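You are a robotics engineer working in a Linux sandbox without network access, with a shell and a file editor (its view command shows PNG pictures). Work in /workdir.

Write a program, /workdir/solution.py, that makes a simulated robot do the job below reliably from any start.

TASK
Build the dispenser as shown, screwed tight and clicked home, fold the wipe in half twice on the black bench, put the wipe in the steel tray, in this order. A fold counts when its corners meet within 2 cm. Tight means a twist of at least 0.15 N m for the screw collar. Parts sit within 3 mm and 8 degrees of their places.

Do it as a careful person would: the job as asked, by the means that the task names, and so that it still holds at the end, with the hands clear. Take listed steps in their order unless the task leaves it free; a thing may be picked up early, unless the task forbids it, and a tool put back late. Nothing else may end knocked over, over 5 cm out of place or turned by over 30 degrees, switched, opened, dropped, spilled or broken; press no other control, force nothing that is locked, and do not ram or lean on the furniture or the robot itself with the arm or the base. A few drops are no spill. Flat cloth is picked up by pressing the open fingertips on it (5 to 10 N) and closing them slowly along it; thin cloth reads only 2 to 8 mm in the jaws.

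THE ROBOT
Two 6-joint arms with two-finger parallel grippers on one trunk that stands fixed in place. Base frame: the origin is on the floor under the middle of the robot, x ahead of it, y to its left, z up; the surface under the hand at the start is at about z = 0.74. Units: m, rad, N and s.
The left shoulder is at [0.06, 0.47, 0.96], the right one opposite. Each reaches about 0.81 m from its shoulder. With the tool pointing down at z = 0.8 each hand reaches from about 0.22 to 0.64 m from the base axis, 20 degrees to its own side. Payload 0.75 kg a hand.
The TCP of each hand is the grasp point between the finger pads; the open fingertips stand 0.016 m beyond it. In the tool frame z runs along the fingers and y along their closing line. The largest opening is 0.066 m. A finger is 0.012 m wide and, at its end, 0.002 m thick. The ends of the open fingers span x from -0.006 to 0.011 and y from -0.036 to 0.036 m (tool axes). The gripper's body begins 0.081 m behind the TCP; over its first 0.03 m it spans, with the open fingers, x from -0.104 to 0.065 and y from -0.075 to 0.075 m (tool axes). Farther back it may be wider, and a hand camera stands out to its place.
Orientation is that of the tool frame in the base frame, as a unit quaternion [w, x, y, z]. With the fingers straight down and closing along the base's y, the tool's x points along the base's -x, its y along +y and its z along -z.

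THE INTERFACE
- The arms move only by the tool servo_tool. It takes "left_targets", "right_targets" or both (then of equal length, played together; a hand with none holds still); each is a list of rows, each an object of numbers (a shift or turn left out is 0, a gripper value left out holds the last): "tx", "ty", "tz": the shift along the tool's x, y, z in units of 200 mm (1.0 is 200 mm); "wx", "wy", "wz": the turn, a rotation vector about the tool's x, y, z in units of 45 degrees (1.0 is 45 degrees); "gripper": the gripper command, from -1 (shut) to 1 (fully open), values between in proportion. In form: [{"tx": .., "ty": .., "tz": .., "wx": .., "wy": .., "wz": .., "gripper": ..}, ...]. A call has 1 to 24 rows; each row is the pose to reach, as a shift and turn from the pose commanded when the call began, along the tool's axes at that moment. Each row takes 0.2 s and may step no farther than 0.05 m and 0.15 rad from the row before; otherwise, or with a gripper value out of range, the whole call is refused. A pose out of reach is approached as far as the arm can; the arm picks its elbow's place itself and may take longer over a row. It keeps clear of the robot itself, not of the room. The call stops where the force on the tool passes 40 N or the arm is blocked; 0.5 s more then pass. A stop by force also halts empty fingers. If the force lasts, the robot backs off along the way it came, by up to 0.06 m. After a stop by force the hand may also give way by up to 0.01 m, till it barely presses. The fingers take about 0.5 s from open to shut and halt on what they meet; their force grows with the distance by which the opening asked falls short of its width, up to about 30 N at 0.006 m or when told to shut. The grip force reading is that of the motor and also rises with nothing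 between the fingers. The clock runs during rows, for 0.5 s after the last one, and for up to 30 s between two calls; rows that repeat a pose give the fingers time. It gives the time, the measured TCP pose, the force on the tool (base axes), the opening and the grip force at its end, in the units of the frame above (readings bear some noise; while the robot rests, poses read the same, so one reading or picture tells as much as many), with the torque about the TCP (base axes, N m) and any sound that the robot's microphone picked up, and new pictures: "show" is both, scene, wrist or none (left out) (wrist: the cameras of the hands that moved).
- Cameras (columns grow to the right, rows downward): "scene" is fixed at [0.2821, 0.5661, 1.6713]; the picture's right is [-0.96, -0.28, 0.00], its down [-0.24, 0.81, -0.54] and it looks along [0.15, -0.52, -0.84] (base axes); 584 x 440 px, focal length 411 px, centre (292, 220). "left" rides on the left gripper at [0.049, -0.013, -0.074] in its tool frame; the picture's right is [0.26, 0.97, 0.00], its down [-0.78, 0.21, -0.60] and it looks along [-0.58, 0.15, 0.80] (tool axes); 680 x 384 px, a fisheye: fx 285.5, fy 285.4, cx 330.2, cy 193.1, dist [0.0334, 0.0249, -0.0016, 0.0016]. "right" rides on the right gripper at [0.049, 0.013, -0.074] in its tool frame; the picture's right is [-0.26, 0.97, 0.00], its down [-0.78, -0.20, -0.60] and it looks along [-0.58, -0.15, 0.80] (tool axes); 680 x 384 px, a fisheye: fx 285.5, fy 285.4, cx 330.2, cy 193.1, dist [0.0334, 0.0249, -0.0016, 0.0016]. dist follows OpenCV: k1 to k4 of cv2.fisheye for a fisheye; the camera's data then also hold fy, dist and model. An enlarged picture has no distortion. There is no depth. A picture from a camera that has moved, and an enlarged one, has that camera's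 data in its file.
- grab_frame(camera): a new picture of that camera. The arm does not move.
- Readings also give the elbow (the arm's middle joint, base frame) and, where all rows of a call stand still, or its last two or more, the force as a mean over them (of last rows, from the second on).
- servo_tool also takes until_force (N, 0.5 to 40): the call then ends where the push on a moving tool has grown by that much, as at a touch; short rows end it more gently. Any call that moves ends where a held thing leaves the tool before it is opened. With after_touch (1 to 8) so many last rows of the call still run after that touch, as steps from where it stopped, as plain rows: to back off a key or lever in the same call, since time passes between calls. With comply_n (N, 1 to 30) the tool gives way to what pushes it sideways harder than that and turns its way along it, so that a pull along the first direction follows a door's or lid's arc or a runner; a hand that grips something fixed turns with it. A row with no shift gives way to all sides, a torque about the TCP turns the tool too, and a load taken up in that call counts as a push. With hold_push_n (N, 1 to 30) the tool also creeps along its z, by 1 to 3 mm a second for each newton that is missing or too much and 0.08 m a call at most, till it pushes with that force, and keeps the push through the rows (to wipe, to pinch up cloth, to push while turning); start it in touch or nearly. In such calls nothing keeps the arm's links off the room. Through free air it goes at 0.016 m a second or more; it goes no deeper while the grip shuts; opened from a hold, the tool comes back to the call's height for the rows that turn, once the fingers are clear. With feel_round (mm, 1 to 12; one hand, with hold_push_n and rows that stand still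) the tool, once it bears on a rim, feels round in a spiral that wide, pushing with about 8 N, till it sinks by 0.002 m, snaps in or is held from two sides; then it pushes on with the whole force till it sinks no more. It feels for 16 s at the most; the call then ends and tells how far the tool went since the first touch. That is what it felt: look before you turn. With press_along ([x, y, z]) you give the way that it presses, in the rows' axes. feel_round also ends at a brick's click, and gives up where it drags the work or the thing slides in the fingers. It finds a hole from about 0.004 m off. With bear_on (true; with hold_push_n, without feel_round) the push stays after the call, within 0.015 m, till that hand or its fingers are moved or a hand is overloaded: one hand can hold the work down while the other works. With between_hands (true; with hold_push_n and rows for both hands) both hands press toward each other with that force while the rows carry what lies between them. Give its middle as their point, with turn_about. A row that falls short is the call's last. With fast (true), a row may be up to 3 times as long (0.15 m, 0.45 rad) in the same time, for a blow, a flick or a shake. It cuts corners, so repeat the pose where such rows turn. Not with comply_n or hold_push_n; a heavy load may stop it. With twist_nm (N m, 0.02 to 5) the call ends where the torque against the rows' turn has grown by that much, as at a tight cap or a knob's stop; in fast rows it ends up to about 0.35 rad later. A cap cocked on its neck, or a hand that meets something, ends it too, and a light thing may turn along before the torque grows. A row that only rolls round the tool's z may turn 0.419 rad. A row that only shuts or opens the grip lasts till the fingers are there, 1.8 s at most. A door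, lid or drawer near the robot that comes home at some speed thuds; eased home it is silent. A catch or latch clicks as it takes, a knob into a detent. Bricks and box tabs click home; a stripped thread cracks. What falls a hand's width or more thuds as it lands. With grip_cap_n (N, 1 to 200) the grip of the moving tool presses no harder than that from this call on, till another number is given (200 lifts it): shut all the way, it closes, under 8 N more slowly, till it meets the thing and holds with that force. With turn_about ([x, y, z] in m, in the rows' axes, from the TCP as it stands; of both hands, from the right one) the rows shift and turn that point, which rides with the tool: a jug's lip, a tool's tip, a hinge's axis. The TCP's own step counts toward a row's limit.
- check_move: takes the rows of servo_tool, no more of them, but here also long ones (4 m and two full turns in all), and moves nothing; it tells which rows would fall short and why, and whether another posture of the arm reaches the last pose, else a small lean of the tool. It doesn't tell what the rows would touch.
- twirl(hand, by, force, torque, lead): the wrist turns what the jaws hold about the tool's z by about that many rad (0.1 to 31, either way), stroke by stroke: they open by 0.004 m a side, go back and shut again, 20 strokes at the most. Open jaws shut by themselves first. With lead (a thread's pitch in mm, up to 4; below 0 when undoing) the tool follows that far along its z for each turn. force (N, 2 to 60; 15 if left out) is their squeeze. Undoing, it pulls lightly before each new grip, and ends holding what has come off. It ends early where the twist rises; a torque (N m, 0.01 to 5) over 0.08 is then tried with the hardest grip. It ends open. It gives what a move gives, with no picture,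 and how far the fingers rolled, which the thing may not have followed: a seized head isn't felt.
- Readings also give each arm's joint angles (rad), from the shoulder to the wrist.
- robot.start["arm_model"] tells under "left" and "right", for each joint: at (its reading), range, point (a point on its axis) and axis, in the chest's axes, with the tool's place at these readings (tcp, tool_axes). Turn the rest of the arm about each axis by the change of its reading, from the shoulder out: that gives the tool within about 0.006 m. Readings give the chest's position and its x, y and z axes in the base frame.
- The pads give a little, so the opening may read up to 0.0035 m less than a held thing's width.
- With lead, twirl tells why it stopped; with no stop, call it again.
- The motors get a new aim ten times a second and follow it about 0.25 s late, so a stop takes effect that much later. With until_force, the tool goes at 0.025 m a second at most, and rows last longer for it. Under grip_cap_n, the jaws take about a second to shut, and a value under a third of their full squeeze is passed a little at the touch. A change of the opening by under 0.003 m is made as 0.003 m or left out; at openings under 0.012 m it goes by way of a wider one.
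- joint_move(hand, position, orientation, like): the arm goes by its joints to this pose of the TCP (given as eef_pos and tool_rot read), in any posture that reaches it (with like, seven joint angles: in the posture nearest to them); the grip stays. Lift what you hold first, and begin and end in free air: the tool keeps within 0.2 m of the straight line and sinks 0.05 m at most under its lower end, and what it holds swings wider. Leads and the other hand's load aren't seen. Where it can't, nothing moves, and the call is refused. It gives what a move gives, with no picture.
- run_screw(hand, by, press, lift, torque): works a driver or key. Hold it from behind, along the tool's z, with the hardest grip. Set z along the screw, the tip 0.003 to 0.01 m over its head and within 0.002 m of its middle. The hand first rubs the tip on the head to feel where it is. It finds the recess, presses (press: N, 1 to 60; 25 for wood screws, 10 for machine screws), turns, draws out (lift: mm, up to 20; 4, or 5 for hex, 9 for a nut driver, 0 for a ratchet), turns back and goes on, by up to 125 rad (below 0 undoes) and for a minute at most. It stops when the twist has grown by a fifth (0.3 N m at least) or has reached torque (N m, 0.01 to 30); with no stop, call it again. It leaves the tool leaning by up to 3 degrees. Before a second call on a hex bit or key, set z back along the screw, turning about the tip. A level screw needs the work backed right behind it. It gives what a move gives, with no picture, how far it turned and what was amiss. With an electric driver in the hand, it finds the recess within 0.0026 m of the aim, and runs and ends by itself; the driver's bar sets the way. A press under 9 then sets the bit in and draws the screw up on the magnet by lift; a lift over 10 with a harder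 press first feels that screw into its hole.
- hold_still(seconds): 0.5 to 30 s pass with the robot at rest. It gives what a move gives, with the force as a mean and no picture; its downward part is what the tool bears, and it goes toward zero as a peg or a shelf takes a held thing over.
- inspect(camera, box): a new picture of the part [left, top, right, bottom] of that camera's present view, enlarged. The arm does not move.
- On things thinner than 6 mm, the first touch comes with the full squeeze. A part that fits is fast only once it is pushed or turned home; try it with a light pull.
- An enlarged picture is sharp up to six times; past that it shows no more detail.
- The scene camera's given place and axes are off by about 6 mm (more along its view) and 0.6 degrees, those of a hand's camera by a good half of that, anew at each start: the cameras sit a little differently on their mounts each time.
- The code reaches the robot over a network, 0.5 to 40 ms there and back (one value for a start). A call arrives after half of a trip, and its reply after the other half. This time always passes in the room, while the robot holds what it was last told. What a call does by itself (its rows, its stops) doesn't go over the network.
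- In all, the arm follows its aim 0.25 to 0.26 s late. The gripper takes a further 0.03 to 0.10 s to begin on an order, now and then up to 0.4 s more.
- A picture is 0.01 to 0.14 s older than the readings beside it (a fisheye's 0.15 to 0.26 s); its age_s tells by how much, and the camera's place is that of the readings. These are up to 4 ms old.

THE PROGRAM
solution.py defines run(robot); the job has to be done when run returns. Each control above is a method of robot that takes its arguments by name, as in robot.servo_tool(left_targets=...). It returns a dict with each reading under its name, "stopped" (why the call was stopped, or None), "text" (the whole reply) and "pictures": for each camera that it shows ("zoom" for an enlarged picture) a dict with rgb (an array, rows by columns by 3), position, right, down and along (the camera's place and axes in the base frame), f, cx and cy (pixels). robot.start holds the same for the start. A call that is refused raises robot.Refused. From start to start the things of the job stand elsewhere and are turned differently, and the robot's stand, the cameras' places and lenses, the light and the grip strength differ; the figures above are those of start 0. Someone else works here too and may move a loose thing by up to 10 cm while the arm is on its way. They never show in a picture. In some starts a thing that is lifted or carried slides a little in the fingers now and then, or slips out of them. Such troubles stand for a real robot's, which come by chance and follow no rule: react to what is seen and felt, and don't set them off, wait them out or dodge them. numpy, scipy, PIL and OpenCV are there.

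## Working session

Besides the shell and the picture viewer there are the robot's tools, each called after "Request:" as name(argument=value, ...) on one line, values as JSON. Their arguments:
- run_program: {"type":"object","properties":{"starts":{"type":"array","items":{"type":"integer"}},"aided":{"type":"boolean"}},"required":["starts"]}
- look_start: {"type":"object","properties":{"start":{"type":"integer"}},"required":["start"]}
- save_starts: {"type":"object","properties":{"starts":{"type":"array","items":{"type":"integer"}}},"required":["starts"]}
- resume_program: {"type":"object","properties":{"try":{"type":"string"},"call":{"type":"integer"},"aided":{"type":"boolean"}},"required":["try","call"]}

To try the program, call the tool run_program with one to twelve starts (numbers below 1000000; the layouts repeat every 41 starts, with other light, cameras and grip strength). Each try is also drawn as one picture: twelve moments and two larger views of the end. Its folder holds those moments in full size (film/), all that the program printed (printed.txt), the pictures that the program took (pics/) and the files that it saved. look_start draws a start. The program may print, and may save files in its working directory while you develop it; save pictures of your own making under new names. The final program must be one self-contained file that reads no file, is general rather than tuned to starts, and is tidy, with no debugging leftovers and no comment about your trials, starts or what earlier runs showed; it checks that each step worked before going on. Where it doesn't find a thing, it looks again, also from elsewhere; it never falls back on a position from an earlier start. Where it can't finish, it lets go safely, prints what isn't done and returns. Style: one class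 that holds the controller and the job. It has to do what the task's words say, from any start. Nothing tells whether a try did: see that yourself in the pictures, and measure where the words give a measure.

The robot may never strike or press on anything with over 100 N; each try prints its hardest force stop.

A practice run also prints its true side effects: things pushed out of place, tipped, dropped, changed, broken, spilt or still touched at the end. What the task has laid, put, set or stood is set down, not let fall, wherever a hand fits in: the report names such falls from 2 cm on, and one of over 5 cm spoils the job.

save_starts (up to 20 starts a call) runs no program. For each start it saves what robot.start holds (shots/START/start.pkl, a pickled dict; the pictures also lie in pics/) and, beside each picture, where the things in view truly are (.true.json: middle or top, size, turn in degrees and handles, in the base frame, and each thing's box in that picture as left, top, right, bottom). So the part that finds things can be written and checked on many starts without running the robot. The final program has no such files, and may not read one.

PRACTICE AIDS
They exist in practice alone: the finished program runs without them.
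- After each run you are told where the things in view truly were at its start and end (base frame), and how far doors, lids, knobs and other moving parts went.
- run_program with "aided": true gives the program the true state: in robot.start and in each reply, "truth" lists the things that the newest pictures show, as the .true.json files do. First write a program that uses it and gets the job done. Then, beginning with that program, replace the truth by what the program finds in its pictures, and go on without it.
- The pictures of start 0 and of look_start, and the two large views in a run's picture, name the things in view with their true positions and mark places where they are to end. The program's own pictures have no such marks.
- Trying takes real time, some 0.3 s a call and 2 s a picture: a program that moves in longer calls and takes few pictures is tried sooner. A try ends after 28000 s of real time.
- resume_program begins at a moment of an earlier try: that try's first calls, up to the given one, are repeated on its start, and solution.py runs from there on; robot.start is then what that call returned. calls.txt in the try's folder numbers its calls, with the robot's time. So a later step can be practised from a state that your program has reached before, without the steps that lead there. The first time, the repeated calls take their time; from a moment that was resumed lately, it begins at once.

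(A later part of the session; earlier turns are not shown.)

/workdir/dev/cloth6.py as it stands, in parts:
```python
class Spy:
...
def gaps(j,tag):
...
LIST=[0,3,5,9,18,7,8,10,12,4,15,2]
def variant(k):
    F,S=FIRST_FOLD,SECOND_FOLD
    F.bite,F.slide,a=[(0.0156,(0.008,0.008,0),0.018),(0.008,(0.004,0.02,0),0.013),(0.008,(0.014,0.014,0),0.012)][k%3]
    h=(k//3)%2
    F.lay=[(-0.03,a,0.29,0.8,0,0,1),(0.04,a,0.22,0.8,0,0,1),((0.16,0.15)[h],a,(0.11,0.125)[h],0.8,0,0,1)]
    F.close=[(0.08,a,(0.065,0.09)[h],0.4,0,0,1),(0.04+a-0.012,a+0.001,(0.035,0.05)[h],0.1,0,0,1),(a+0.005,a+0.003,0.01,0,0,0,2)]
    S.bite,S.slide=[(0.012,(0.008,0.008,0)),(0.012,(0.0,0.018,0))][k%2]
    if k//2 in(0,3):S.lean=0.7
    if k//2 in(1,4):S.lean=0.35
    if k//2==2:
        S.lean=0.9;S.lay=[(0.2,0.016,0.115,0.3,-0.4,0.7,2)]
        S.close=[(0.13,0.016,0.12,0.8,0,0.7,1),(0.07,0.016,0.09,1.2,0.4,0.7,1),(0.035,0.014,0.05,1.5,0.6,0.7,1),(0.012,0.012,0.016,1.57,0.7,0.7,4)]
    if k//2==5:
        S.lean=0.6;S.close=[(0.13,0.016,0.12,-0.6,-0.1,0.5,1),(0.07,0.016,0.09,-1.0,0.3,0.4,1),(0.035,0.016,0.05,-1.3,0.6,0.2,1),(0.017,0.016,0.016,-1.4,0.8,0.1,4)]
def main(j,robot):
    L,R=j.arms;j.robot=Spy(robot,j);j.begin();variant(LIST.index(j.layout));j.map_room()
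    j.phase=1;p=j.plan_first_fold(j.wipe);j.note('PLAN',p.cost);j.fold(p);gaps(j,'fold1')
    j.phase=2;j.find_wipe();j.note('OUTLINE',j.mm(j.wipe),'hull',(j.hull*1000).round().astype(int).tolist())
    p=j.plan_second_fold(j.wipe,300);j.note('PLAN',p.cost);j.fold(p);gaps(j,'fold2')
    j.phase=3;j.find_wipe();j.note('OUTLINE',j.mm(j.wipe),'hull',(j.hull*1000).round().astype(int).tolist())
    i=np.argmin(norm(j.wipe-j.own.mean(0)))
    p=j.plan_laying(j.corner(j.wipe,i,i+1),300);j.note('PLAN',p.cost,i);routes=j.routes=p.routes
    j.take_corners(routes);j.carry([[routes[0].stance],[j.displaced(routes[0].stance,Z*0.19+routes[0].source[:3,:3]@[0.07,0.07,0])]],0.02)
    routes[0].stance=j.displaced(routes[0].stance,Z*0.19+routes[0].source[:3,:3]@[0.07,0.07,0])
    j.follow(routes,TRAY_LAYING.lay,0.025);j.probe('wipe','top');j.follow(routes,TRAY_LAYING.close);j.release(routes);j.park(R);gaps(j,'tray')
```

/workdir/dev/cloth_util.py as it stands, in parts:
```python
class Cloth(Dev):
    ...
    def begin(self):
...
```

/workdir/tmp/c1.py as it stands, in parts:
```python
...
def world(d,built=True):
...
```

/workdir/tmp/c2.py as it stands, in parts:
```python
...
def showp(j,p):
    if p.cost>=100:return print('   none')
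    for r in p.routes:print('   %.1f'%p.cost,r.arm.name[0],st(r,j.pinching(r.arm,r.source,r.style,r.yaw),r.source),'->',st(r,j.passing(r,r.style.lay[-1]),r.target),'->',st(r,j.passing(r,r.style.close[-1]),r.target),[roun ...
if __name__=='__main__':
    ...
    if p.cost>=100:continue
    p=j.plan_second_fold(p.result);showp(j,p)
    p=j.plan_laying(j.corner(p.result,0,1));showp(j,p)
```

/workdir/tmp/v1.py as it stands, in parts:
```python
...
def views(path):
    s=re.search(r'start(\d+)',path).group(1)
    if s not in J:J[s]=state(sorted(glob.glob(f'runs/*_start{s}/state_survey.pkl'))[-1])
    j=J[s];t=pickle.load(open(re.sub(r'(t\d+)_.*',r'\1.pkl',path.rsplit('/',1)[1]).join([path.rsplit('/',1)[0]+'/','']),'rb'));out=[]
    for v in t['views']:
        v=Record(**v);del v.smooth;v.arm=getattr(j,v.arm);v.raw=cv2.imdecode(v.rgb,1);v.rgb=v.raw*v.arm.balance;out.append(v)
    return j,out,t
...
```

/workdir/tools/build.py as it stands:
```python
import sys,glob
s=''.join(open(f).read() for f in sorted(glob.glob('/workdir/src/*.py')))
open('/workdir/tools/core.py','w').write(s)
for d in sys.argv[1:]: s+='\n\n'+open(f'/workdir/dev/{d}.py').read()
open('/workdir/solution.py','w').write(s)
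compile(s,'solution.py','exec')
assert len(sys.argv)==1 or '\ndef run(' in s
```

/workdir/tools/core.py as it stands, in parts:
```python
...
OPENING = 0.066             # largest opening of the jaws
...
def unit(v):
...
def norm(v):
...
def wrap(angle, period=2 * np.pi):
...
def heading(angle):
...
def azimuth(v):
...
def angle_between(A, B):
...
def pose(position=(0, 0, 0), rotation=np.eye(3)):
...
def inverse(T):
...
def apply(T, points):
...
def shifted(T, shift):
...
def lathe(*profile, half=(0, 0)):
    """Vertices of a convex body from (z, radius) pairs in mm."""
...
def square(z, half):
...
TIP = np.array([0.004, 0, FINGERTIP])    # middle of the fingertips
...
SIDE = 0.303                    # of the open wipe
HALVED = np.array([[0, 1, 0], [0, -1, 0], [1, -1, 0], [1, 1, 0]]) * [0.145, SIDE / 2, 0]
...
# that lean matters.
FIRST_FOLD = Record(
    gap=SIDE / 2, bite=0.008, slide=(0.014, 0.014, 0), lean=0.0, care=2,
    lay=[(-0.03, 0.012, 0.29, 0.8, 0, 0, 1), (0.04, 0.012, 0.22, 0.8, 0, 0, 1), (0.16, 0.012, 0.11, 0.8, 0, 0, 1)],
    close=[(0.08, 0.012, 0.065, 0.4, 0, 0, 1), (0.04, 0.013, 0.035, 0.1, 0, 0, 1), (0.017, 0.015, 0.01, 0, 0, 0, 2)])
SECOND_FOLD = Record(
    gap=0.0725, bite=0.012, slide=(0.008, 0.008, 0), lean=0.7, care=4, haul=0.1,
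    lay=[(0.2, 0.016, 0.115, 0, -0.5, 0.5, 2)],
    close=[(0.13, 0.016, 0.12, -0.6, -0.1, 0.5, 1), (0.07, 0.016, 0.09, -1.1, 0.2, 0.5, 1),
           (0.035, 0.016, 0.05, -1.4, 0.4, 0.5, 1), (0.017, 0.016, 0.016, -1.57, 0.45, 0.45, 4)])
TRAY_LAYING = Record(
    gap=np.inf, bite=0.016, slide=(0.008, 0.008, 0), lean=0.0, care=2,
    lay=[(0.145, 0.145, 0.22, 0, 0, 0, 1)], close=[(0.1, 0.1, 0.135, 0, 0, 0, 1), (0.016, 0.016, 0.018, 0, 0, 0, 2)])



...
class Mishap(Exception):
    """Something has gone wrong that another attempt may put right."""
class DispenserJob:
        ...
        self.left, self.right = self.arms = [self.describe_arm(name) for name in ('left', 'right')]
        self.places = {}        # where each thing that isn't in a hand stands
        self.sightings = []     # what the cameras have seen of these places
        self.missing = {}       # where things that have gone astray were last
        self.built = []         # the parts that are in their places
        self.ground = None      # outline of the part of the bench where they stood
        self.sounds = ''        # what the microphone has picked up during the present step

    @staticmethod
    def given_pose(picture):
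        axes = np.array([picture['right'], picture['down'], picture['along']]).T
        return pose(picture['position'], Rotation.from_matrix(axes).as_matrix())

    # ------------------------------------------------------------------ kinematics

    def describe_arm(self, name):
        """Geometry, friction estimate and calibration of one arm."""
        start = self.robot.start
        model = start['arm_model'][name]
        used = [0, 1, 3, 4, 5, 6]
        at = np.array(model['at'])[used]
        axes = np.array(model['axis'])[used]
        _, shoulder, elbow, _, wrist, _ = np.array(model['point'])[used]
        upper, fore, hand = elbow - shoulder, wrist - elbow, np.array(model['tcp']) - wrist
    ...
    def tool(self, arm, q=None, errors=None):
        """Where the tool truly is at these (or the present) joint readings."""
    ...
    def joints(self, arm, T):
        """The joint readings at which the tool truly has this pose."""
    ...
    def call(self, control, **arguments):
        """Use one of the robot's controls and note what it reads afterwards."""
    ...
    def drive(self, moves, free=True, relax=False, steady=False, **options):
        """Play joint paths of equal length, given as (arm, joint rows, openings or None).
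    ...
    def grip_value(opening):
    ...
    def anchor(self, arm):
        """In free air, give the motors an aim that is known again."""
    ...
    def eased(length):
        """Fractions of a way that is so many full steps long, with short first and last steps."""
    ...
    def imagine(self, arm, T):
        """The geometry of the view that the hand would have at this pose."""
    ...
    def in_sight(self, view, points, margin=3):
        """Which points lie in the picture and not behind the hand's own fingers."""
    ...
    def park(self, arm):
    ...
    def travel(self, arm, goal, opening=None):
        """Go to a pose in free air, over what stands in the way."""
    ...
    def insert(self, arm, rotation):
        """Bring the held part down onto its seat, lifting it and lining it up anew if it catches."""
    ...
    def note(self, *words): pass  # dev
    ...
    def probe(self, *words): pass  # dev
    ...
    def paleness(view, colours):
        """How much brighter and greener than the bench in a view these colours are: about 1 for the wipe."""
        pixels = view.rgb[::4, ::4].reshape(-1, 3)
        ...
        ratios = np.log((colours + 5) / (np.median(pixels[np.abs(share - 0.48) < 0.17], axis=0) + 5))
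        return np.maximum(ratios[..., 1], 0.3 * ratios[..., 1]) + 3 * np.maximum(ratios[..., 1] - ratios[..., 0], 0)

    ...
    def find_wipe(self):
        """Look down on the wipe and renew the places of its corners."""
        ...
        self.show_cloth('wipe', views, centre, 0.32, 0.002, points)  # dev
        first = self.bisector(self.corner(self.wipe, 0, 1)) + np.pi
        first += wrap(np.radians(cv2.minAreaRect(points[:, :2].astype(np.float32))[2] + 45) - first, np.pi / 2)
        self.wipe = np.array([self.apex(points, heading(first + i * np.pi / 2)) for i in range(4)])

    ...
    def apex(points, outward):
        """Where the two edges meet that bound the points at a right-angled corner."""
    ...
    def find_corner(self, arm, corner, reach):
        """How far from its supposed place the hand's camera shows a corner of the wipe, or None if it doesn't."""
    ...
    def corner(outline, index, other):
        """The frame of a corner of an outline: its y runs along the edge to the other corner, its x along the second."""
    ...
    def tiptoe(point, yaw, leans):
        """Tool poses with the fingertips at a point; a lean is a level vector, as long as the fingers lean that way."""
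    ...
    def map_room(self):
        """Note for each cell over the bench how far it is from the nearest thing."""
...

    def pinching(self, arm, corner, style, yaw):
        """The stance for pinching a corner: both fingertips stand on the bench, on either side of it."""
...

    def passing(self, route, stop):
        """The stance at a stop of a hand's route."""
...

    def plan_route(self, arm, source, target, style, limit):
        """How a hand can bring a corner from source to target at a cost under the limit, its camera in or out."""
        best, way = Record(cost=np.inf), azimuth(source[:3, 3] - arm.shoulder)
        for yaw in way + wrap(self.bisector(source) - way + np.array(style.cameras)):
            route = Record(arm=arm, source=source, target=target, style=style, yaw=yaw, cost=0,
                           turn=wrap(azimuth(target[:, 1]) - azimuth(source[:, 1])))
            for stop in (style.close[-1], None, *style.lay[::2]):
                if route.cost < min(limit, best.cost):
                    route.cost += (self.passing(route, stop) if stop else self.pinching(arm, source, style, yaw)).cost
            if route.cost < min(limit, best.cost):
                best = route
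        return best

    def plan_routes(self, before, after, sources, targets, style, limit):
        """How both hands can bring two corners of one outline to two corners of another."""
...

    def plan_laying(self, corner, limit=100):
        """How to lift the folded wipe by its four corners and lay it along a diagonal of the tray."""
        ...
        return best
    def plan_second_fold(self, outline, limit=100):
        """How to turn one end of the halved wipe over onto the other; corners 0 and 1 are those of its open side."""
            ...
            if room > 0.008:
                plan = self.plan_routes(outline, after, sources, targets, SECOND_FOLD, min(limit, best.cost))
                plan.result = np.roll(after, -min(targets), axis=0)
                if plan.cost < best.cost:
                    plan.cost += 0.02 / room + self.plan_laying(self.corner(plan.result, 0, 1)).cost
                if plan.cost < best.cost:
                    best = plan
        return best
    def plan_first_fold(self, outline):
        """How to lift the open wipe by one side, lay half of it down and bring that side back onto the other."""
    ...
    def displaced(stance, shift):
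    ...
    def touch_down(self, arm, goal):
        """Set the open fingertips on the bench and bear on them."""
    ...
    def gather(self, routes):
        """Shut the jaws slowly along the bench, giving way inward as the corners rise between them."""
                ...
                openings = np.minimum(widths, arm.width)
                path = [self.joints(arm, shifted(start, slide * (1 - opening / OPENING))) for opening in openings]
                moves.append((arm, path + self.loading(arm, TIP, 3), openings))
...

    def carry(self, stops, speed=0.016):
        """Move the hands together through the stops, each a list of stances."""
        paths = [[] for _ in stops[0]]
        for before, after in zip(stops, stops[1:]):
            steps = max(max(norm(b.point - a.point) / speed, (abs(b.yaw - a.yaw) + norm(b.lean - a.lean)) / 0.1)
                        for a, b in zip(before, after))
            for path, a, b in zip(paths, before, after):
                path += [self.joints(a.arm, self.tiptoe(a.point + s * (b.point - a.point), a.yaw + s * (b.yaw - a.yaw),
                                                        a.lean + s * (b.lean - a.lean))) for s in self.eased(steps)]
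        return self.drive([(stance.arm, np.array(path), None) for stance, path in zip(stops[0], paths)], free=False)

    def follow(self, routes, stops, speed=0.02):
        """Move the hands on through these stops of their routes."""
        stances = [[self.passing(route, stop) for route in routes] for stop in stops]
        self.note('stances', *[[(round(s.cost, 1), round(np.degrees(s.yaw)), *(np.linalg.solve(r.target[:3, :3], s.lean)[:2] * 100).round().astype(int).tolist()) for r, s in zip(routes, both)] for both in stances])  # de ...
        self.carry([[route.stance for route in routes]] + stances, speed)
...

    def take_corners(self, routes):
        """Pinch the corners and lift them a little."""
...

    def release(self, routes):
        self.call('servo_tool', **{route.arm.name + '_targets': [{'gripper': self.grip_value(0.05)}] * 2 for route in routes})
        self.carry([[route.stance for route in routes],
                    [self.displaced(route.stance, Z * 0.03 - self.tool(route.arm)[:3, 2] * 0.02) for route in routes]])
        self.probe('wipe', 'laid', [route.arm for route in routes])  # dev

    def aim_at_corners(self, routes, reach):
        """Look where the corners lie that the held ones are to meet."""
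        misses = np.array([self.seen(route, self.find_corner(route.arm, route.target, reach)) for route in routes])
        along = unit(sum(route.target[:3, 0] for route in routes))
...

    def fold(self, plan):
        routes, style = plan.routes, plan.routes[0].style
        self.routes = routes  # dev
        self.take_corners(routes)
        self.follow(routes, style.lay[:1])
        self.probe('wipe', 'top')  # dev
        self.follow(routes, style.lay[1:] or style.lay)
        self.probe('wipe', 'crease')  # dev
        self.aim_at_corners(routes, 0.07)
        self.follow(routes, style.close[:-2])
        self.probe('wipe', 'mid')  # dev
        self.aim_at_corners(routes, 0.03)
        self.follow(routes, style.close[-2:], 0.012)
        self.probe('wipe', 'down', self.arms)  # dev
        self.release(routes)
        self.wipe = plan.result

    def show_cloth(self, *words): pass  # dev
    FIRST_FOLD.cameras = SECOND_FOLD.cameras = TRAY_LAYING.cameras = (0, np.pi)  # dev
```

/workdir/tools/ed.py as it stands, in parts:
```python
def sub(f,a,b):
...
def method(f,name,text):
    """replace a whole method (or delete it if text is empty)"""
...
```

View /workdir/tmp/m.jpg

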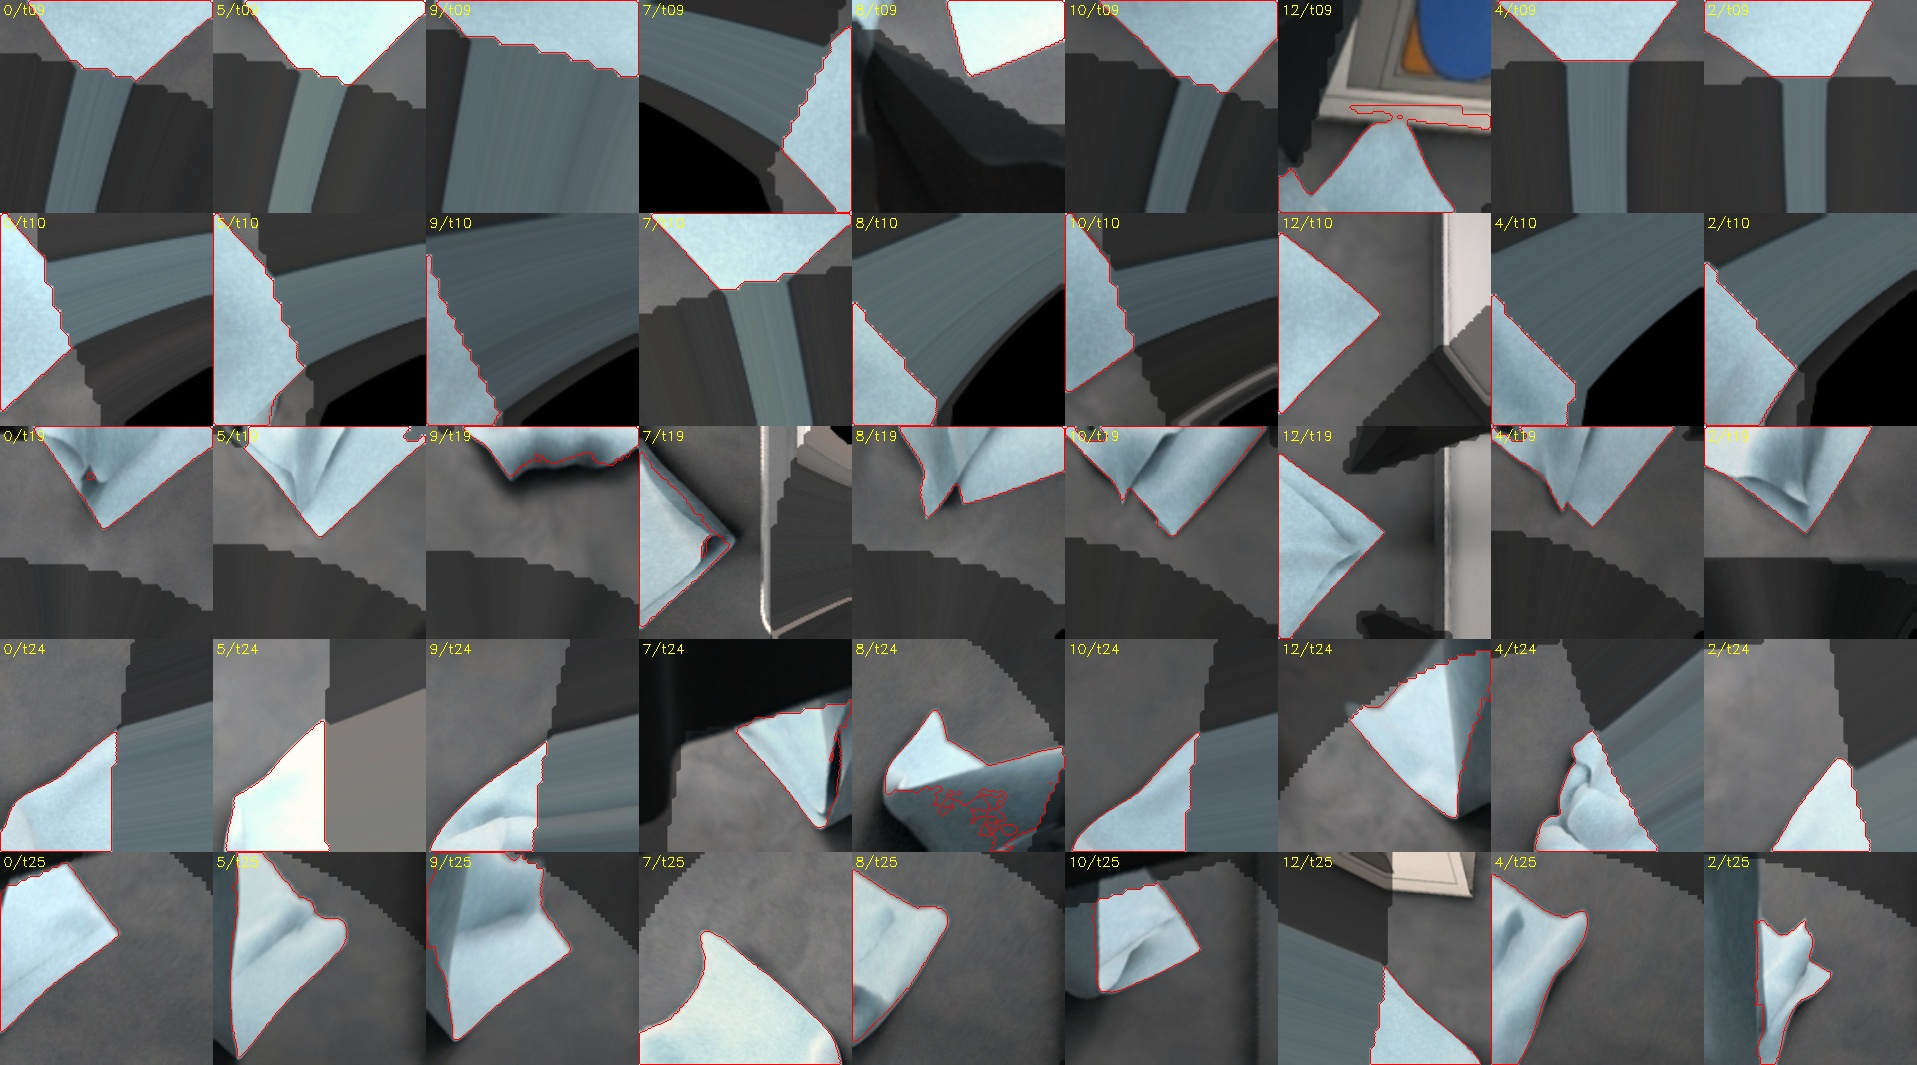

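```bash
cd /workdir; cp src/70_wipe.py tmp/70_wipe_024.py; cp src/06_parts.py tmp/06_parts_024.py; python - <<'E'
import sys;sys.path.insert(0,'tools')
from ed import *
W='src/70_wipe.py'
sub(W,"return np.maximum(ratios[..., 1], 0.3 * ratios[..., 1]) + 3 * np.maximum(ratios[..., 1] - ratios[..., 0], 0)",
"""red, green, blue = np.moveaxis(ratios, -1, 0)
        return np.maximum(green, 0.1 * green) + 1.4 * np.maximum(green + blue - 2 * red, 0)""")
sub(W,"How much brighter and greener","How much brighter and bluer")
sub(W,"""        self.wipe = np.array([self.apex(points, heading(first + i * np.pi / 2)) for i in range(4)])""",
"""        step = -np.sign(np.linalg.det(self.corner(self.wipe, 0, 1))) * np.pi / 2
        self.wipe = np.array([self.apex(points, heading(first + i * step)) for i in range(4)])""")
method(W,'bisector','''
    @staticmethod
    def crease(outline):
        """The frame at the middle of the side between an outline's last two corners; its x points inward."""
        along = unit(outline[3] - outline[2])
        inward = np.cross(along, Z) * np.sign(np.cross(along, Z) @ (outline[0] - outline[2]))
        return pose(outline[2:].mean(0), turn(Z * azimuth(inward)))

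    @staticmethod
    def bisector(corner):
        return azimuth(corner[:, 0] + corner[:, 1])
''')
method(W,'pinching','''
    def pinching(self, route):
        """The stance for pinching the wipe at the start of a route, with both fingertips down."""
        source, style, options = route.source, route.style, []
        spots, wanted = np.add(style.bite, [(0, 0, 0), style.slide]), source[:3, :3] @ style.lean
        for skew in (-0.2, 0, 0.2):
            leans = np.outer(np.arange(-20, 21) * 0.05, heading(route.yaw + skew))
            options.append(self.stance(route.arm, source, style.gap, spots, route.yaw + skew, leans,
                                       style.care * norm(leans - wanted) ** 2 + 12 * skew ** 2))
        return min(options, key=lambda option: option.cost)
''')
sub(W,'''    def plan_route(self''','''    def watching(self, route, stop):
        """A stance at this stop from which the hand's camera shows the bench round the route's target."""
        here, options = self.tool(route.arm), []
        view, spots = self.imagine(route.arm, here), apply(route.target, lathe((0, 15), (0, 40))[::6])
        for change in np.mgrid[-2:3, -1:2, -1:2].reshape(3, -1).T * 0.3:
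            stance = self.passing(route, np.add(stop, [0, 0, 0, *change, 0]))
            seen = self.in_sight(view, apply(here @ inverse(self.tiptoe(stance.point, stance.yaw, stance.lean)), spots))
            stance.cost += change @ change + 5 * np.mean(~seen)
            options.append(stance)
        return min(options, key=lambda option: option.cost)

    def plan_route(self''')
method(W,'plan_route','''
    def plan_route(self, arm, source, target, style, limit):
        """How a hand, either way round, can bring a part of the wipe from source to target at a cost under the limit."""
        best, way = Record(cost=np.inf), azimuth(source[:3, 3] - arm.shoulder)
        for yaw in way + wrap(azimuth(source[:3, :3] @ style.facing) - way + np.array([0, np.pi])):
            route = Record(arm=arm, source=source, target=target, style=style, yaw=yaw, cost=0,
                           turn=wrap(azimuth(target[:, 1]) - azimuth(source[:, 1])))
            for stop in (style.close[-1], None, *style.lay[::2]):
                if route.cost < min(limit, best.cost):
                    route.cost += (self.passing(route, stop) if stop else self.pinching(route)).cost
            if route.cost < min(limit, best.cost):
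                best = route
        return best
''')
method(W,'plan_laying','''
    def plan_laying(self, outline, limit=100):
        """How to draw the folded wipe by its second crease over the near rim of the tray and into its middle."""
        tray, source = self.places['tray'].pose, self.crease(outline)
        way = np.pi / 2 + wrap(azimuth(tray[:, 0]), np.pi / 2)
        target = pose(tray[:3, 3] - heading(way) * HALVED[2, 0] / 2, turn(Z * way))
        tail = apply(inverse(target), apply(source, X * 0.1))
        cost = 2 * angle_between(source, target) ** 2 + 100 * tail[1] ** 2
        route = self.plan_route(self.right, source, target, TRAY_LAYING, limit - cost)
        return Record(cost=cost + route.cost, routes=[route])
''')
sub(W,'''                plan.result = np.roll(after, -min(targets), axis=0)
                if plan.cost < best.cost:
                    plan.cost += 0.02 / room + self.plan_laying(self.corner(plan.result, 0, 1)).cost
                if plan.cost < best.cost:
                    best = plan''','''                if plan.cost < np.inf:
                    best = Record(cost=plan.cost + cost, routes=plan.routes, result=result)''')
sub(W,'''                plan = self.plan_routes(outline, after, sources, targets, SECOND_FOLD, min(limit, best.cost))''',
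'''                result = after[sorted(targets) + end[::-1]]
                cost = 0.02 / room + self.plan_laying(result, limit).cost
                plan = self.plan_routes(outline, after, sources, targets, SECOND_FOLD, min(limit, best.cost) - cost)''')
sub(W,"slide * (1 - opening / OPENING)","slide * (1 - opening / route.style.opening)")
method(W,'carry','''
    def carry(self, stops, speed=0.016):
        """Move the hands together through the stops, each a list of stances."""
        arms, rows = [stance.arm for stance in stops[0]], []
        for pairs in [list(zip(before, after)) for before, after in zip(stops, stops[1:])]:
            steps = max(max(norm(b.point - a.point) / speed, (abs(b.yaw - a.yaw) + norm(b.lean - a.lean)) / 0.1) for a, b in pairs)
            rows += [[self.joints(a.arm, self.tiptoe(a.point + s * (b.point - a.point), a.yaw + s * (b.yaw - a.yaw),
                                                     a.lean + s * (b.lean - a.lean))) for a, b in pairs] for s in self.eased(steps)]
        paths = np.swapaxes(rows, 0, 1)
        for _ in range(4):
            if not self.drive([(arm, path, None) for arm, path in zip(arms, paths)], free=False)['stopped']:
                return
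            paths = paths[:, sum(norm(path - arm.q) for arm, path in zip(arms, paths)).argmin():]
        raise Mishap('a hand is blocked')
''')
method(W,'follow','''
    def follow(self, routes, stops, speed=0.02, watch=False):
        """Move the hands on through these stops of their routes; with watch their cameras end on the targets."""
        stances = [[(self.watching if watch and stop is stops[-1] else self.passing)(route, stop) for route in routes] for stop in stops]
        self.note('stances', *[[(round(s.cost, 1), round(np.degrees(s.yaw)), *(np.linalg.solve(r.target[:3, :3], s.lean)[:2] * 100).round().astype(int).tolist()) for r, s in zip(routes, both)] for both in stances])  # dev
        self.carry([[route.stance for route in routes]] + stances, speed)
        for route, stance in zip(routes, stances[-1]):
            route.stance = stance
''')
method(W,'take_corners','''
    def straddle(self, route):
        """Set a hand's fingertips on either side of what it is to pinch."""
        arm, stance = route.arm, self.pinching(route)
        self.travel(arm, self.tiptoe(stance.point + Z * 0.035, stance.yaw, stance.lean), route.style.opening)
        miss = None if route.style is TRAY_LAYING else self.find_corner(arm, route.source, 0.04)
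        if miss is not None:
            route.source = shifted(route.source, miss)
        stance = route.stance = self.pinching(route)
        self.note('stance', arm.name, stance.point, 'yaw', np.degrees(stance.yaw), 'lean', stance.lean @ heading(self.bisector(route.source)), 'cost', stance.cost, 'seen', miss)  # dev
        self.touch_down(arm, self.tiptoe(stance.point, stance.yaw, stance.lean))

    def pinch(self, routes):
        """Take hold of the wipe where the routes begin and lift it a little."""
        for _ in range(4):
            for route in routes:
                self.straddle(route)
            self.probe('wipe', 'set')  # dev
            self.gather(routes)
            self.probe('wipe', 'shut')  # dev
            down = [self.displaced(route.stance, apply(self.tool(route.arm), TIP) - route.stance.point) for route in routes]
            for route, stance in zip(routes, down):
                route.stance = self.displaced(stance, route.source[:3, :3] @ [0.005, 0, 0.035])
            self.carry([down, [route.stance for route in routes]], 0.012)
            for route in routes:
                self.anchor(route.arm)
            self.probe('wipe', 'held', [route.arm for route in routes])  # dev
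            routes = [route for route in routes if route.arm.width < 0.0006]
            if not routes:
                return
        raise Mishap("the wipe can't be pinched")
''')
method(W,'release','''
    def release(self, routes):
        """Open the jaws no more than the cloth needs and draw the fingers out of it."""
        self.call('servo_tool', **{route.arm.name + '_targets': [{'gripper': self.grip_value(route.style.slack)}] * 3 for route in routes})
        self.probe('wipe', 'open', [routes[0].arm])  # dev
        self.carry([[route.stance for route in routes],
                    [self.displaced(route.stance, Z * 0.015 - self.tool(route.arm)[:3, 2] * 0.035) for route in routes]], 0.01)
        self.probe('wipe', 'laid', [route.arm for route in routes])  # dev
''')
method(W,'fold','''
    def fold(self, plan):
        routes, style = plan.routes, plan.routes[0].style
        self.routes = routes  # dev
        self.pinch(routes)
        self.follow(routes, style.lay, watch=True)
        self.probe('wipe', 'crease')  # dev
        self.aim_at_corners(routes, 0.07)
        self.follow(routes, style.close[:-2], watch=True)
        self.probe('wipe', 'mid')  # dev
        self.aim_at_corners(routes, 0.03)
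        self.follow(routes, style.close[-2:], 0.012)
        self.probe('wipe', 'down', self.arms)  # dev
        self.release(routes)
        self.wipe = plan.result

    def lay_in_tray(self, plan):
        routes, style = plan.routes, plan.routes[0].style
        self.routes = routes  # dev
        self.pinch(routes)
        self.follow(routes, style.lay, 0.014)
        self.probe('wipe', 'mid')  # dev
        self.follow(routes, style.close, 0.014)
        self.probe('wipe', 'down')  # dev
        self.release(routes)
''')
s=open(W).read();s=s[:s.index('    FIRST_FOLD.cameras')];open(W,'w').write(s)
P='src/06_parts.py';s=open(P).read();s=s[:s.index('FIRST_FOLD = ')]+'''FIRST_FOLD = Record(
    gap=SIDE / 2, facing=(1, 1, 0), opening=0.052, bite=(0.011, 0.011, 0), slide=(0.011, 0.011, 0), lean=(0, 0, 0), care=2,
    slack=0.016, lay=[(-0.03, 0.01, 0.29, 0.8, 0, 0, 1), (0.04, 0.01, 0.22, 0.8, 0, 0, 1), (0.15, 0.01, 0.125, 0.8, 0, 0, 1)],
    close=[(0.08, 0.01, 0.09, 0.5, 0, 0, 1), (0.035, 0.011, 0.05, 0.1, 0, 0, 1), (0.008, 0.012, 0.014, 0, 0, 0, 2)])
SECOND_FOLD = Record(
    gap=0.0725, facing=(1, 1, 0), opening=OPENING, bite=(0.01, 0.01, 0), slide=(0.012, 0.012, 0), lean=(0.6, 0.6, 0), care=3,
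    haul=0.1, slack=0.016, lay=[(0.2, 0.014, 0.115, 0.3, -0.4, 0.7, 2)],
    close=[(0.13, 0.014, 0.12, 0.7, 0, 0.7, 1), (0.08, 0.014, 0.095, 1.0, 0.3, 0.7, 1),
           (0.04, 0.014, 0.055, 1.2, 0.5, 0.6, 1), (0.022, 0.014, 0.022, 1.3, 0.6, 0.6, 3)])
TRAY_LAYING = Record(
    gap=np.inf, facing=(0, 1, 0), opening=0.046, bite=(0.005, 0, 0), slide=(0.023, 0, 0), lean=(0, 0, 0), care=2,
    slack=0.02, lay=[(0.21, 0, 0.06, 0, 0, 0, 1), (0.13, 0, 0.06, 0, 0, 0, 1)],
    close=[(0.06, 0, 0.04, 0, 0, 0, 1), (0.02, 0, 0.014, 0, 0, 0, 2)])
''';open(P,'w').write(s)
s=open('dev/cloth6.py').read();open('dev/spy.py','w').write(s[:s.index('def variant')])
E
cat > dev/cloth7.py <<'E'
def variant(k):
    F,S=FIRST_FOLD,SECOND_FOLD
    F.slack=(0.014,0.024)[k%2];S.slack=(0.014,0.024)[k%2]
    sw=(1.4,0.6)[(k//2)%2];a=(0.6,0.6,0.3)[k//4];h=(0.022,0.035,0.022)[k//4]
    S.lean=(0.6,0.6,0) if k<8 else (0.45,0.45,0)
    S.lay=[(0.2,0.014,0.115,0.2*sw,-0.6*a,0.7,2)]
    S.close=[(0.13,0.014,0.12,0.5*sw,0,0.7,1),(0.08,0.014,0.095,0.75*sw,a/2,0.7,1),(0.04,0.014,0.055,0.9*sw,0.8*a,0.6,1),(0.012+h/2,0.014,h,sw,a,0.6,3)]
HANG=Record(gap=np.inf,facing=(1,1,0),opening=OPENING,bite=(0.016,0.016,0),slide=(0.01,0.01,0),lean=(0,0,0),care=2,slack=0.016,
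    lay=[(0.145,0.145,0.22,0,0,0,1)],close=[(0.1,0.1,0.135,0,0,0,1),(0.016,0.016,0.016,0,0,0,2)])
def hang(j):
    C=j.corner(j.wipe,0,1);outline=apply(j.places['tray'].pose,square(0,72))
    r=min([j.plan_route(j.right,C,j.corner(outline,i,i-int(np.sign(np.linalg.det(C)))),HANG,300) for i in range(4)],key=lambda r:r.cost+0.1*getattr(r,'turn',0)**2)
    routes=j.routes=[r];j.pinch(routes);up=j.displaced(r.stance,r.source[:3,:3]@[0.07,0.07,0.19]);j.carry([[r.stance],[up]],0.02);r.stance=up
    j.follow(routes,HANG.lay,0.025);j.probe('wipe','mid');j.follow(routes,HANG.close);j.probe('wipe','down');j.release(routes)
def main(j,robot):
    L,R=j.arms;j.robot=Spy(robot,j);j.begin();k=LIST.index(j.layout);variant(k);j.map_room()
    j.phase=1;p=j.plan_first_fold(j.wipe);j.note('PLAN',p.cost);j.fold(p)
    j.phase=2;j.find_wipe();gaps(j,'fold1');j.note('OUTLINE',j.mm(j.wipe),'hull',(j.hull*1000).round().astype(int).tolist())
    p=j.plan_second_fold(j.wipe,500);j.note('PLAN',p.cost);j.fold(p)
    j.phase=3;j.find_wipe();gaps(j,'fold2');j.note('OUTLINE',j.mm(j.wipe),'hull',(j.hull*1000).round().astype(int).tolist())
    if k%3==2:hang(j)
    else:p=j.plan_laying(j.wipe,300);j.note('PLAN',p.cost);j.lay_in_tray(p)
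    j.park(R);gaps(j,'tray')
E
python tools/build.py cache util cloth_util spy cloth7
python - <<'E'
s=open('tmp/c2.py').read().replace("j.pinching(r.arm,r.source,r.style,r.yaw)","j.pinching(r)").replace("j.corner(p.result,0,1)","p.result");open('tmp/c2.py','w').write(s)
E
cat > tmp/c3.py <<'E'
import sys;sys.path.insert(0,'tmp')
from c2 import *
import core
src=open(f'dev/{sys.argv[1]}.py').read();exec(src[:src.index('def main')],vars(core));LIST=[0,3,5,9,18,7,8,10,12,4,15,2]
for s in map(int,sys.argv[2:]):
    core.variant(LIST.index(s))
    d=sorted(glob.glob(f'runs/*_start{s}/state_survey.pkl'))[-1].rsplit('/',1)[0]
    j=world(d,False);t=time.time();j.map_room()
    p=j.plan_first_fold(j.wipe);print(d,'%.0fs'%(time.time()-t));showp(j,p)
    if p.cost>=100:continue
    p=j.plan_second_fold(p.result);showp(j,p)
    p=j.plan_laying(p.result);showp(j,p)
E
export OMP_NUM_THREADS=1 OPENBLAS_NUM_THREADS=1; for s in 0 3 5 9 18 7 8 10 12 4 15 2; do echo $s; done | xargs -P2 -n1 sh -c 'python tmp/c3.py cloth7 $0 > tmp/c3_$0.txt 2>&1'; for s in 0 5 12 15; do cut -c1-170 tmp/c3_$s.txt; done;  for s in 3 9 18 7 8 10 4 2; do head -2 tmp/c3_$s.txt | cut -c1-170 | tr '\n' ' '; echo; done; (python tools/dry.py 0; tail -3 tmp/dry/log.txt; python tools/dry.py 5; tail -3 tmp/dry/log.txt) | cut -c1-200
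```

```text
runs/021_start0 22s
   10.7 l (0.32,0.12) y-47 l[0.04, 0.04] c0.0 -> (0.63,0.01) y-136 l[0.9, 0.15] c1.0 -> (0.52,0.11) y-90 l[0.3, 0.0] c0.3 [0.2, 0.3, 1.0, 0.4, 0.2, 0.3]
   10.7 r (0.31,-0.16) y42 l[0.0, 0.0] c0.1 -> (0.43,-0.19) y45 l[-0.0, 0.15] c0.0 -> (0.33,-0.08) y-1 l[0.0, 0.0] c0.0 [0.0, 0.0, 0.0, 0.0, 0.0, 0.0]
   7.9 l (0.33,-0.09) y-11 l[0.33, 0.5] c2.2 -> (0.32,-0.09) y16 l[-0.36, 0.7] c0.0 -> (0.45,0.03) y80 l[0.45, 0.45] c0.3 [0.0, 0.1, 0.1, 0.1, 0.3]
   7.9 r (0.42,-0.18) y90 l[0.53, 0.53] c0.3 -> (0.41,-0.18) y74 l[-0.36, 0.7] c0.0 -> (0.53,-0.05) y10 l[-0.3, 0.3] c3.4 [0.0, 0.0, 0.4, 0.9, 3.4]
   1.4 r (0.40,-0.10) y-45 l[0.0, -0.0] c0.0 -> (0.46,-0.28) y0 l[0.0, -0.0] c0.0 -> (0.46,-0.39) y0 l[0.0, -0.0] c0.1 [0.0, 0.0, 0.0, 0.1]
runs/021_start5 21s
   10.5 l (0.37,0.16) y-46 l[0.04, 0.04] c0.1 -> (0.63,0.07) y-136 l[0.6, 0.0] c0.6 -> (0.52,0.17) y-90 l[0.15, 0.0] c0.1 [0.1, 0.1, 0.6, 0.2, 0.1, 0.1]
   10.5 r (0.37,-0.12) y43 l[0.0, 0.0] c0.1 -> (0.43,-0.13) y45 l[-0.0, 0.15] c0.0 -> (0.33,-0.02) y-1 l[0.0, 0.0] c0.0 [0.1, 0.0, 0.0, 0.0, 0.0, 0.0]
   8.5 l (0.33,-0.03) y0 l[0.42, 0.42] c0.7 -> (0.32,-0.03) y7 l[-0.36, 0.7] c0.0 -> (0.45,0.09) y34 l[0.45, 0.45] c0.3 [0.0, 0.1, 0.1, 0.1, 0.3]
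   8.5 r (0.42,-0.12) y-90 l[0.46, 0.46] c0.4 -> (0.41,-0.12) y-97 l[-0.36, 0.7] c0.0 -> (0.53,0.01) y-124 l[-0.45, 0.3] c4.6 [0.0, 0.1, 0.5, 1.3, 4.6]
   2.1 r (0.40,-0.04) y-45 l[-0.0, 0.05] c0.7 -> (0.46,-0.23) y0 l[0.0, -0.0] c0.0 -> (0.46,-0.34) y0 l[0.0, -0.0] c0.1 [0.0, 0.0, 0.0, 0.1]
runs/021_start12 22s
   12.6 l (0.49,0.17) y51 l[-0.14, -0.14] c0.4 -> (0.51,0.17) y45 l[-0.15, -0.0] c0.0 -> (0.61,0.06) y-1 l[-0.6, -0.15] c1.3 [1.3, 0.4, 0.0, 0.1, 0.4, 1.3]
   12.6 r (0.52,-0.11) y152 l[-0.21, -0.14] c1.6 -> (0.31,-0.03) y44 l[0.0, 0.15] c0.0 -> (0.42,-0.13) y89 l[-0.0, 0.0] c0.0 [0.0, 0.0, 0.0, 0.0, 0.0, 0.0]
   6.8 l (0.32,-0.04) y0 l[0.42, 0.42] c0.8 -> (0.32,-0.05) y16 l[-0.18, 0.7] c0.1 -> (0.45,0.07) y80 l[0.15, 0.3] c0.5 [0.1, 0.1, 0.2, 0.2, 0.5]
   6.8 r (0.41,-0.13) y90 l[0.49, 0.49] c0.4 -> (0.41,-0.14) y74 l[-0.18, 0.7] c0.0 -> (0.53,-0.01) y10 l[-0.45, 0.3] c2.6 [0.0, 0.0, 0.3, 0.8, 2.6]
   2.1 r (0.40,-0.06) y-45 l[-0.0, 0.05] c0.4 -> (0.41,-0.23) y0 l[0.0, -0.0] c0.0 -> (0.41,-0.34) y0 l[0.0, -0.0] c0.1 [0.0, 0.0, 0.0, 0.1]
runs/021_start15 23s
   8.9 l (0.31,0.09) y-41 l[0.04, 0.04] c0.0 -> (0.63,0.03) y-136 l[0.75, -0.0] c0.9 -> (0.52,0.13) y-90 l[0.15, 0.0] c0.2 [0.1, 0.2, 0.9, 0.3, 0.1, 0.2]
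   8.9 r (0.33,-0.19) y48 l[-0.04, -0.04] c0.7 -> (0.43,-0.17) y45 l[-0.0, 0.15] c0.0 -> (0.33,-0.06) y-0 l[0.0, 0.0] c0.0 [0.0, 0.0, 0.0, 0.0, 0.0, 0.0]
   5.9 l (0.33,-0.07) y-11 l[0.33, 0.5] c1.4 -> (0.32,-0.07) y7 l[-0.18, 0.7] c0.0 -> (0.45,0.05) y34 l[0.45, 0.45] c0.2 [0.0, 0.1, 0.2, 0.1, 0.2]
   5.9 r (0.42,-0.16) y-90 l[0.46, 0.46] c0.4 -> (0.41,-0.16) y-97 l[-0.18, 0.7] c0.0 -> (0.53,-0.03) y-124 l[-0.45, 0.45] c2.2 [0.0, 0.0, 0.2, 0.6, 2.2]
   1.5 r (0.40,-0.08) y-45 l[0.0, -0.0] c0.1 -> (0.46,-0.27) y1 l[0.0, -0.0] c0.0 -> (0.46,-0.38) y1 l[0.0, -0.0] c0.1 [0.0, 0.0, 0.0, 0.1]
runs/021_start3 21s    10.8 l (0.34,0.12) y-45 l[0.0, -0.0] c0.2 -> (0.63,0.01) y-136 l[0.9, 0.15] c1.1 -> (0.52,0.11) y-90 l[0.3, 0.0] c0.2 [0.2, 0.3, 1.1, 0.4, 0.1, 0.2] 
runs/021_start9 20s    10.3 l (0.31,0.20) y-50 l[0.0, -0.0] c0.2 -> (0.63,0.07) y-136 l[0.75, 0.15] c0.6 -> (0.52,0.17) y-90 l[0.15, 0.0] c0.1 [0.1, 0.2, 0.6, 0.2, 0.1, 0.1] 
runs/021_start18 21s    11.0 l (0.31,0.15) y-44 l[-0.04, -0.04] c0.2 -> (0.63,0.07) y-136 l[0.75, 0.15] c0.6 -> (0.52,0.17) y-90 l[0.15, 0.0] c0.1 [0.1, 0.2, 0.6, 0.2, 0.1, 0.1] 
runs/021_start7 21s    10.2 l (0.29,0.13) y-43 l[0.0, -0.0] c0.1 -> (0.63,0.01) y-136 l[0.9, 0.15] c1.0 -> (0.52,0.11) y-91 l[0.3, 0.0] c0.2 [0.1, 0.3, 1.0, 0.4, 0.1, 0.2] 
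runs/021_start8 24s    13.4 l (0.22,0.15) y-28 l[-0.41, -0.27] c2.0 -> (0.63,0.05) y-136 l[0.75, 0.15] c0.7 -> (0.52,0.15) y-90 l[0.15, 0.0] c0.1 [0.1, 0.2, 0.7, 0.2, 0.1, 0.1] 
runs/021_start10 22s    10.2 l (0.32,0.16) y-46 l[-0.04, -0.04] c0.3 -> (0.63,0.07) y-136 l[0.75, 0.15] c0.6 -> (0.52,0.17) y-90 l[0.15, 0.0] c0.1 [0.1, 0.2, 0.6, 0.2, 0.1, 0.1] 
runs/021_start4 21s    8.5 l (0.30,0.11) y-43 l[0.0, -0.0] c0.4 -> (0.63,0.05) y-136 l[0.75, 0.15] c0.7 -> (0.52,0.15) y-90 l[0.15, 0.0] c0.1 [0.1, 0.2, 0.7, 0.2, 0.1, 0.1] 
runs/021_start2 24s    9.9 l (0.34,0.10) y-38 l[0.04, 0.04] c0.0 -> (0.65,0.03) y-136 l[0.9, 0.15] c1.0 -> (0.54,0.13) y-90 l[0.3, 0.0] c0.2 [0.2, 0.3, 1.0, 0.4, 0.2, 0.2] 
132 160s AT 3 laid r tip (21 -4 70) corners w 20.0
134 163s WIPE tray ((306 127 1) (294 -175 1) (597 -193 1) (609 110 1)) 0.7410 1.0000 {} #41
134 163s GAPS tray (302 433 304 303 425 303)
137 172s AT 3 laid r tip (14 20 71) corners (-83 -35 1) w 16.0
139 175s WIPE tray ((360 174 1) (353 -129 1) (657 -141 1) (663 161 1)) 0.7410 1.0000 {} #42
139 175s GAPS tray (303 433 304 303 424 302)
```

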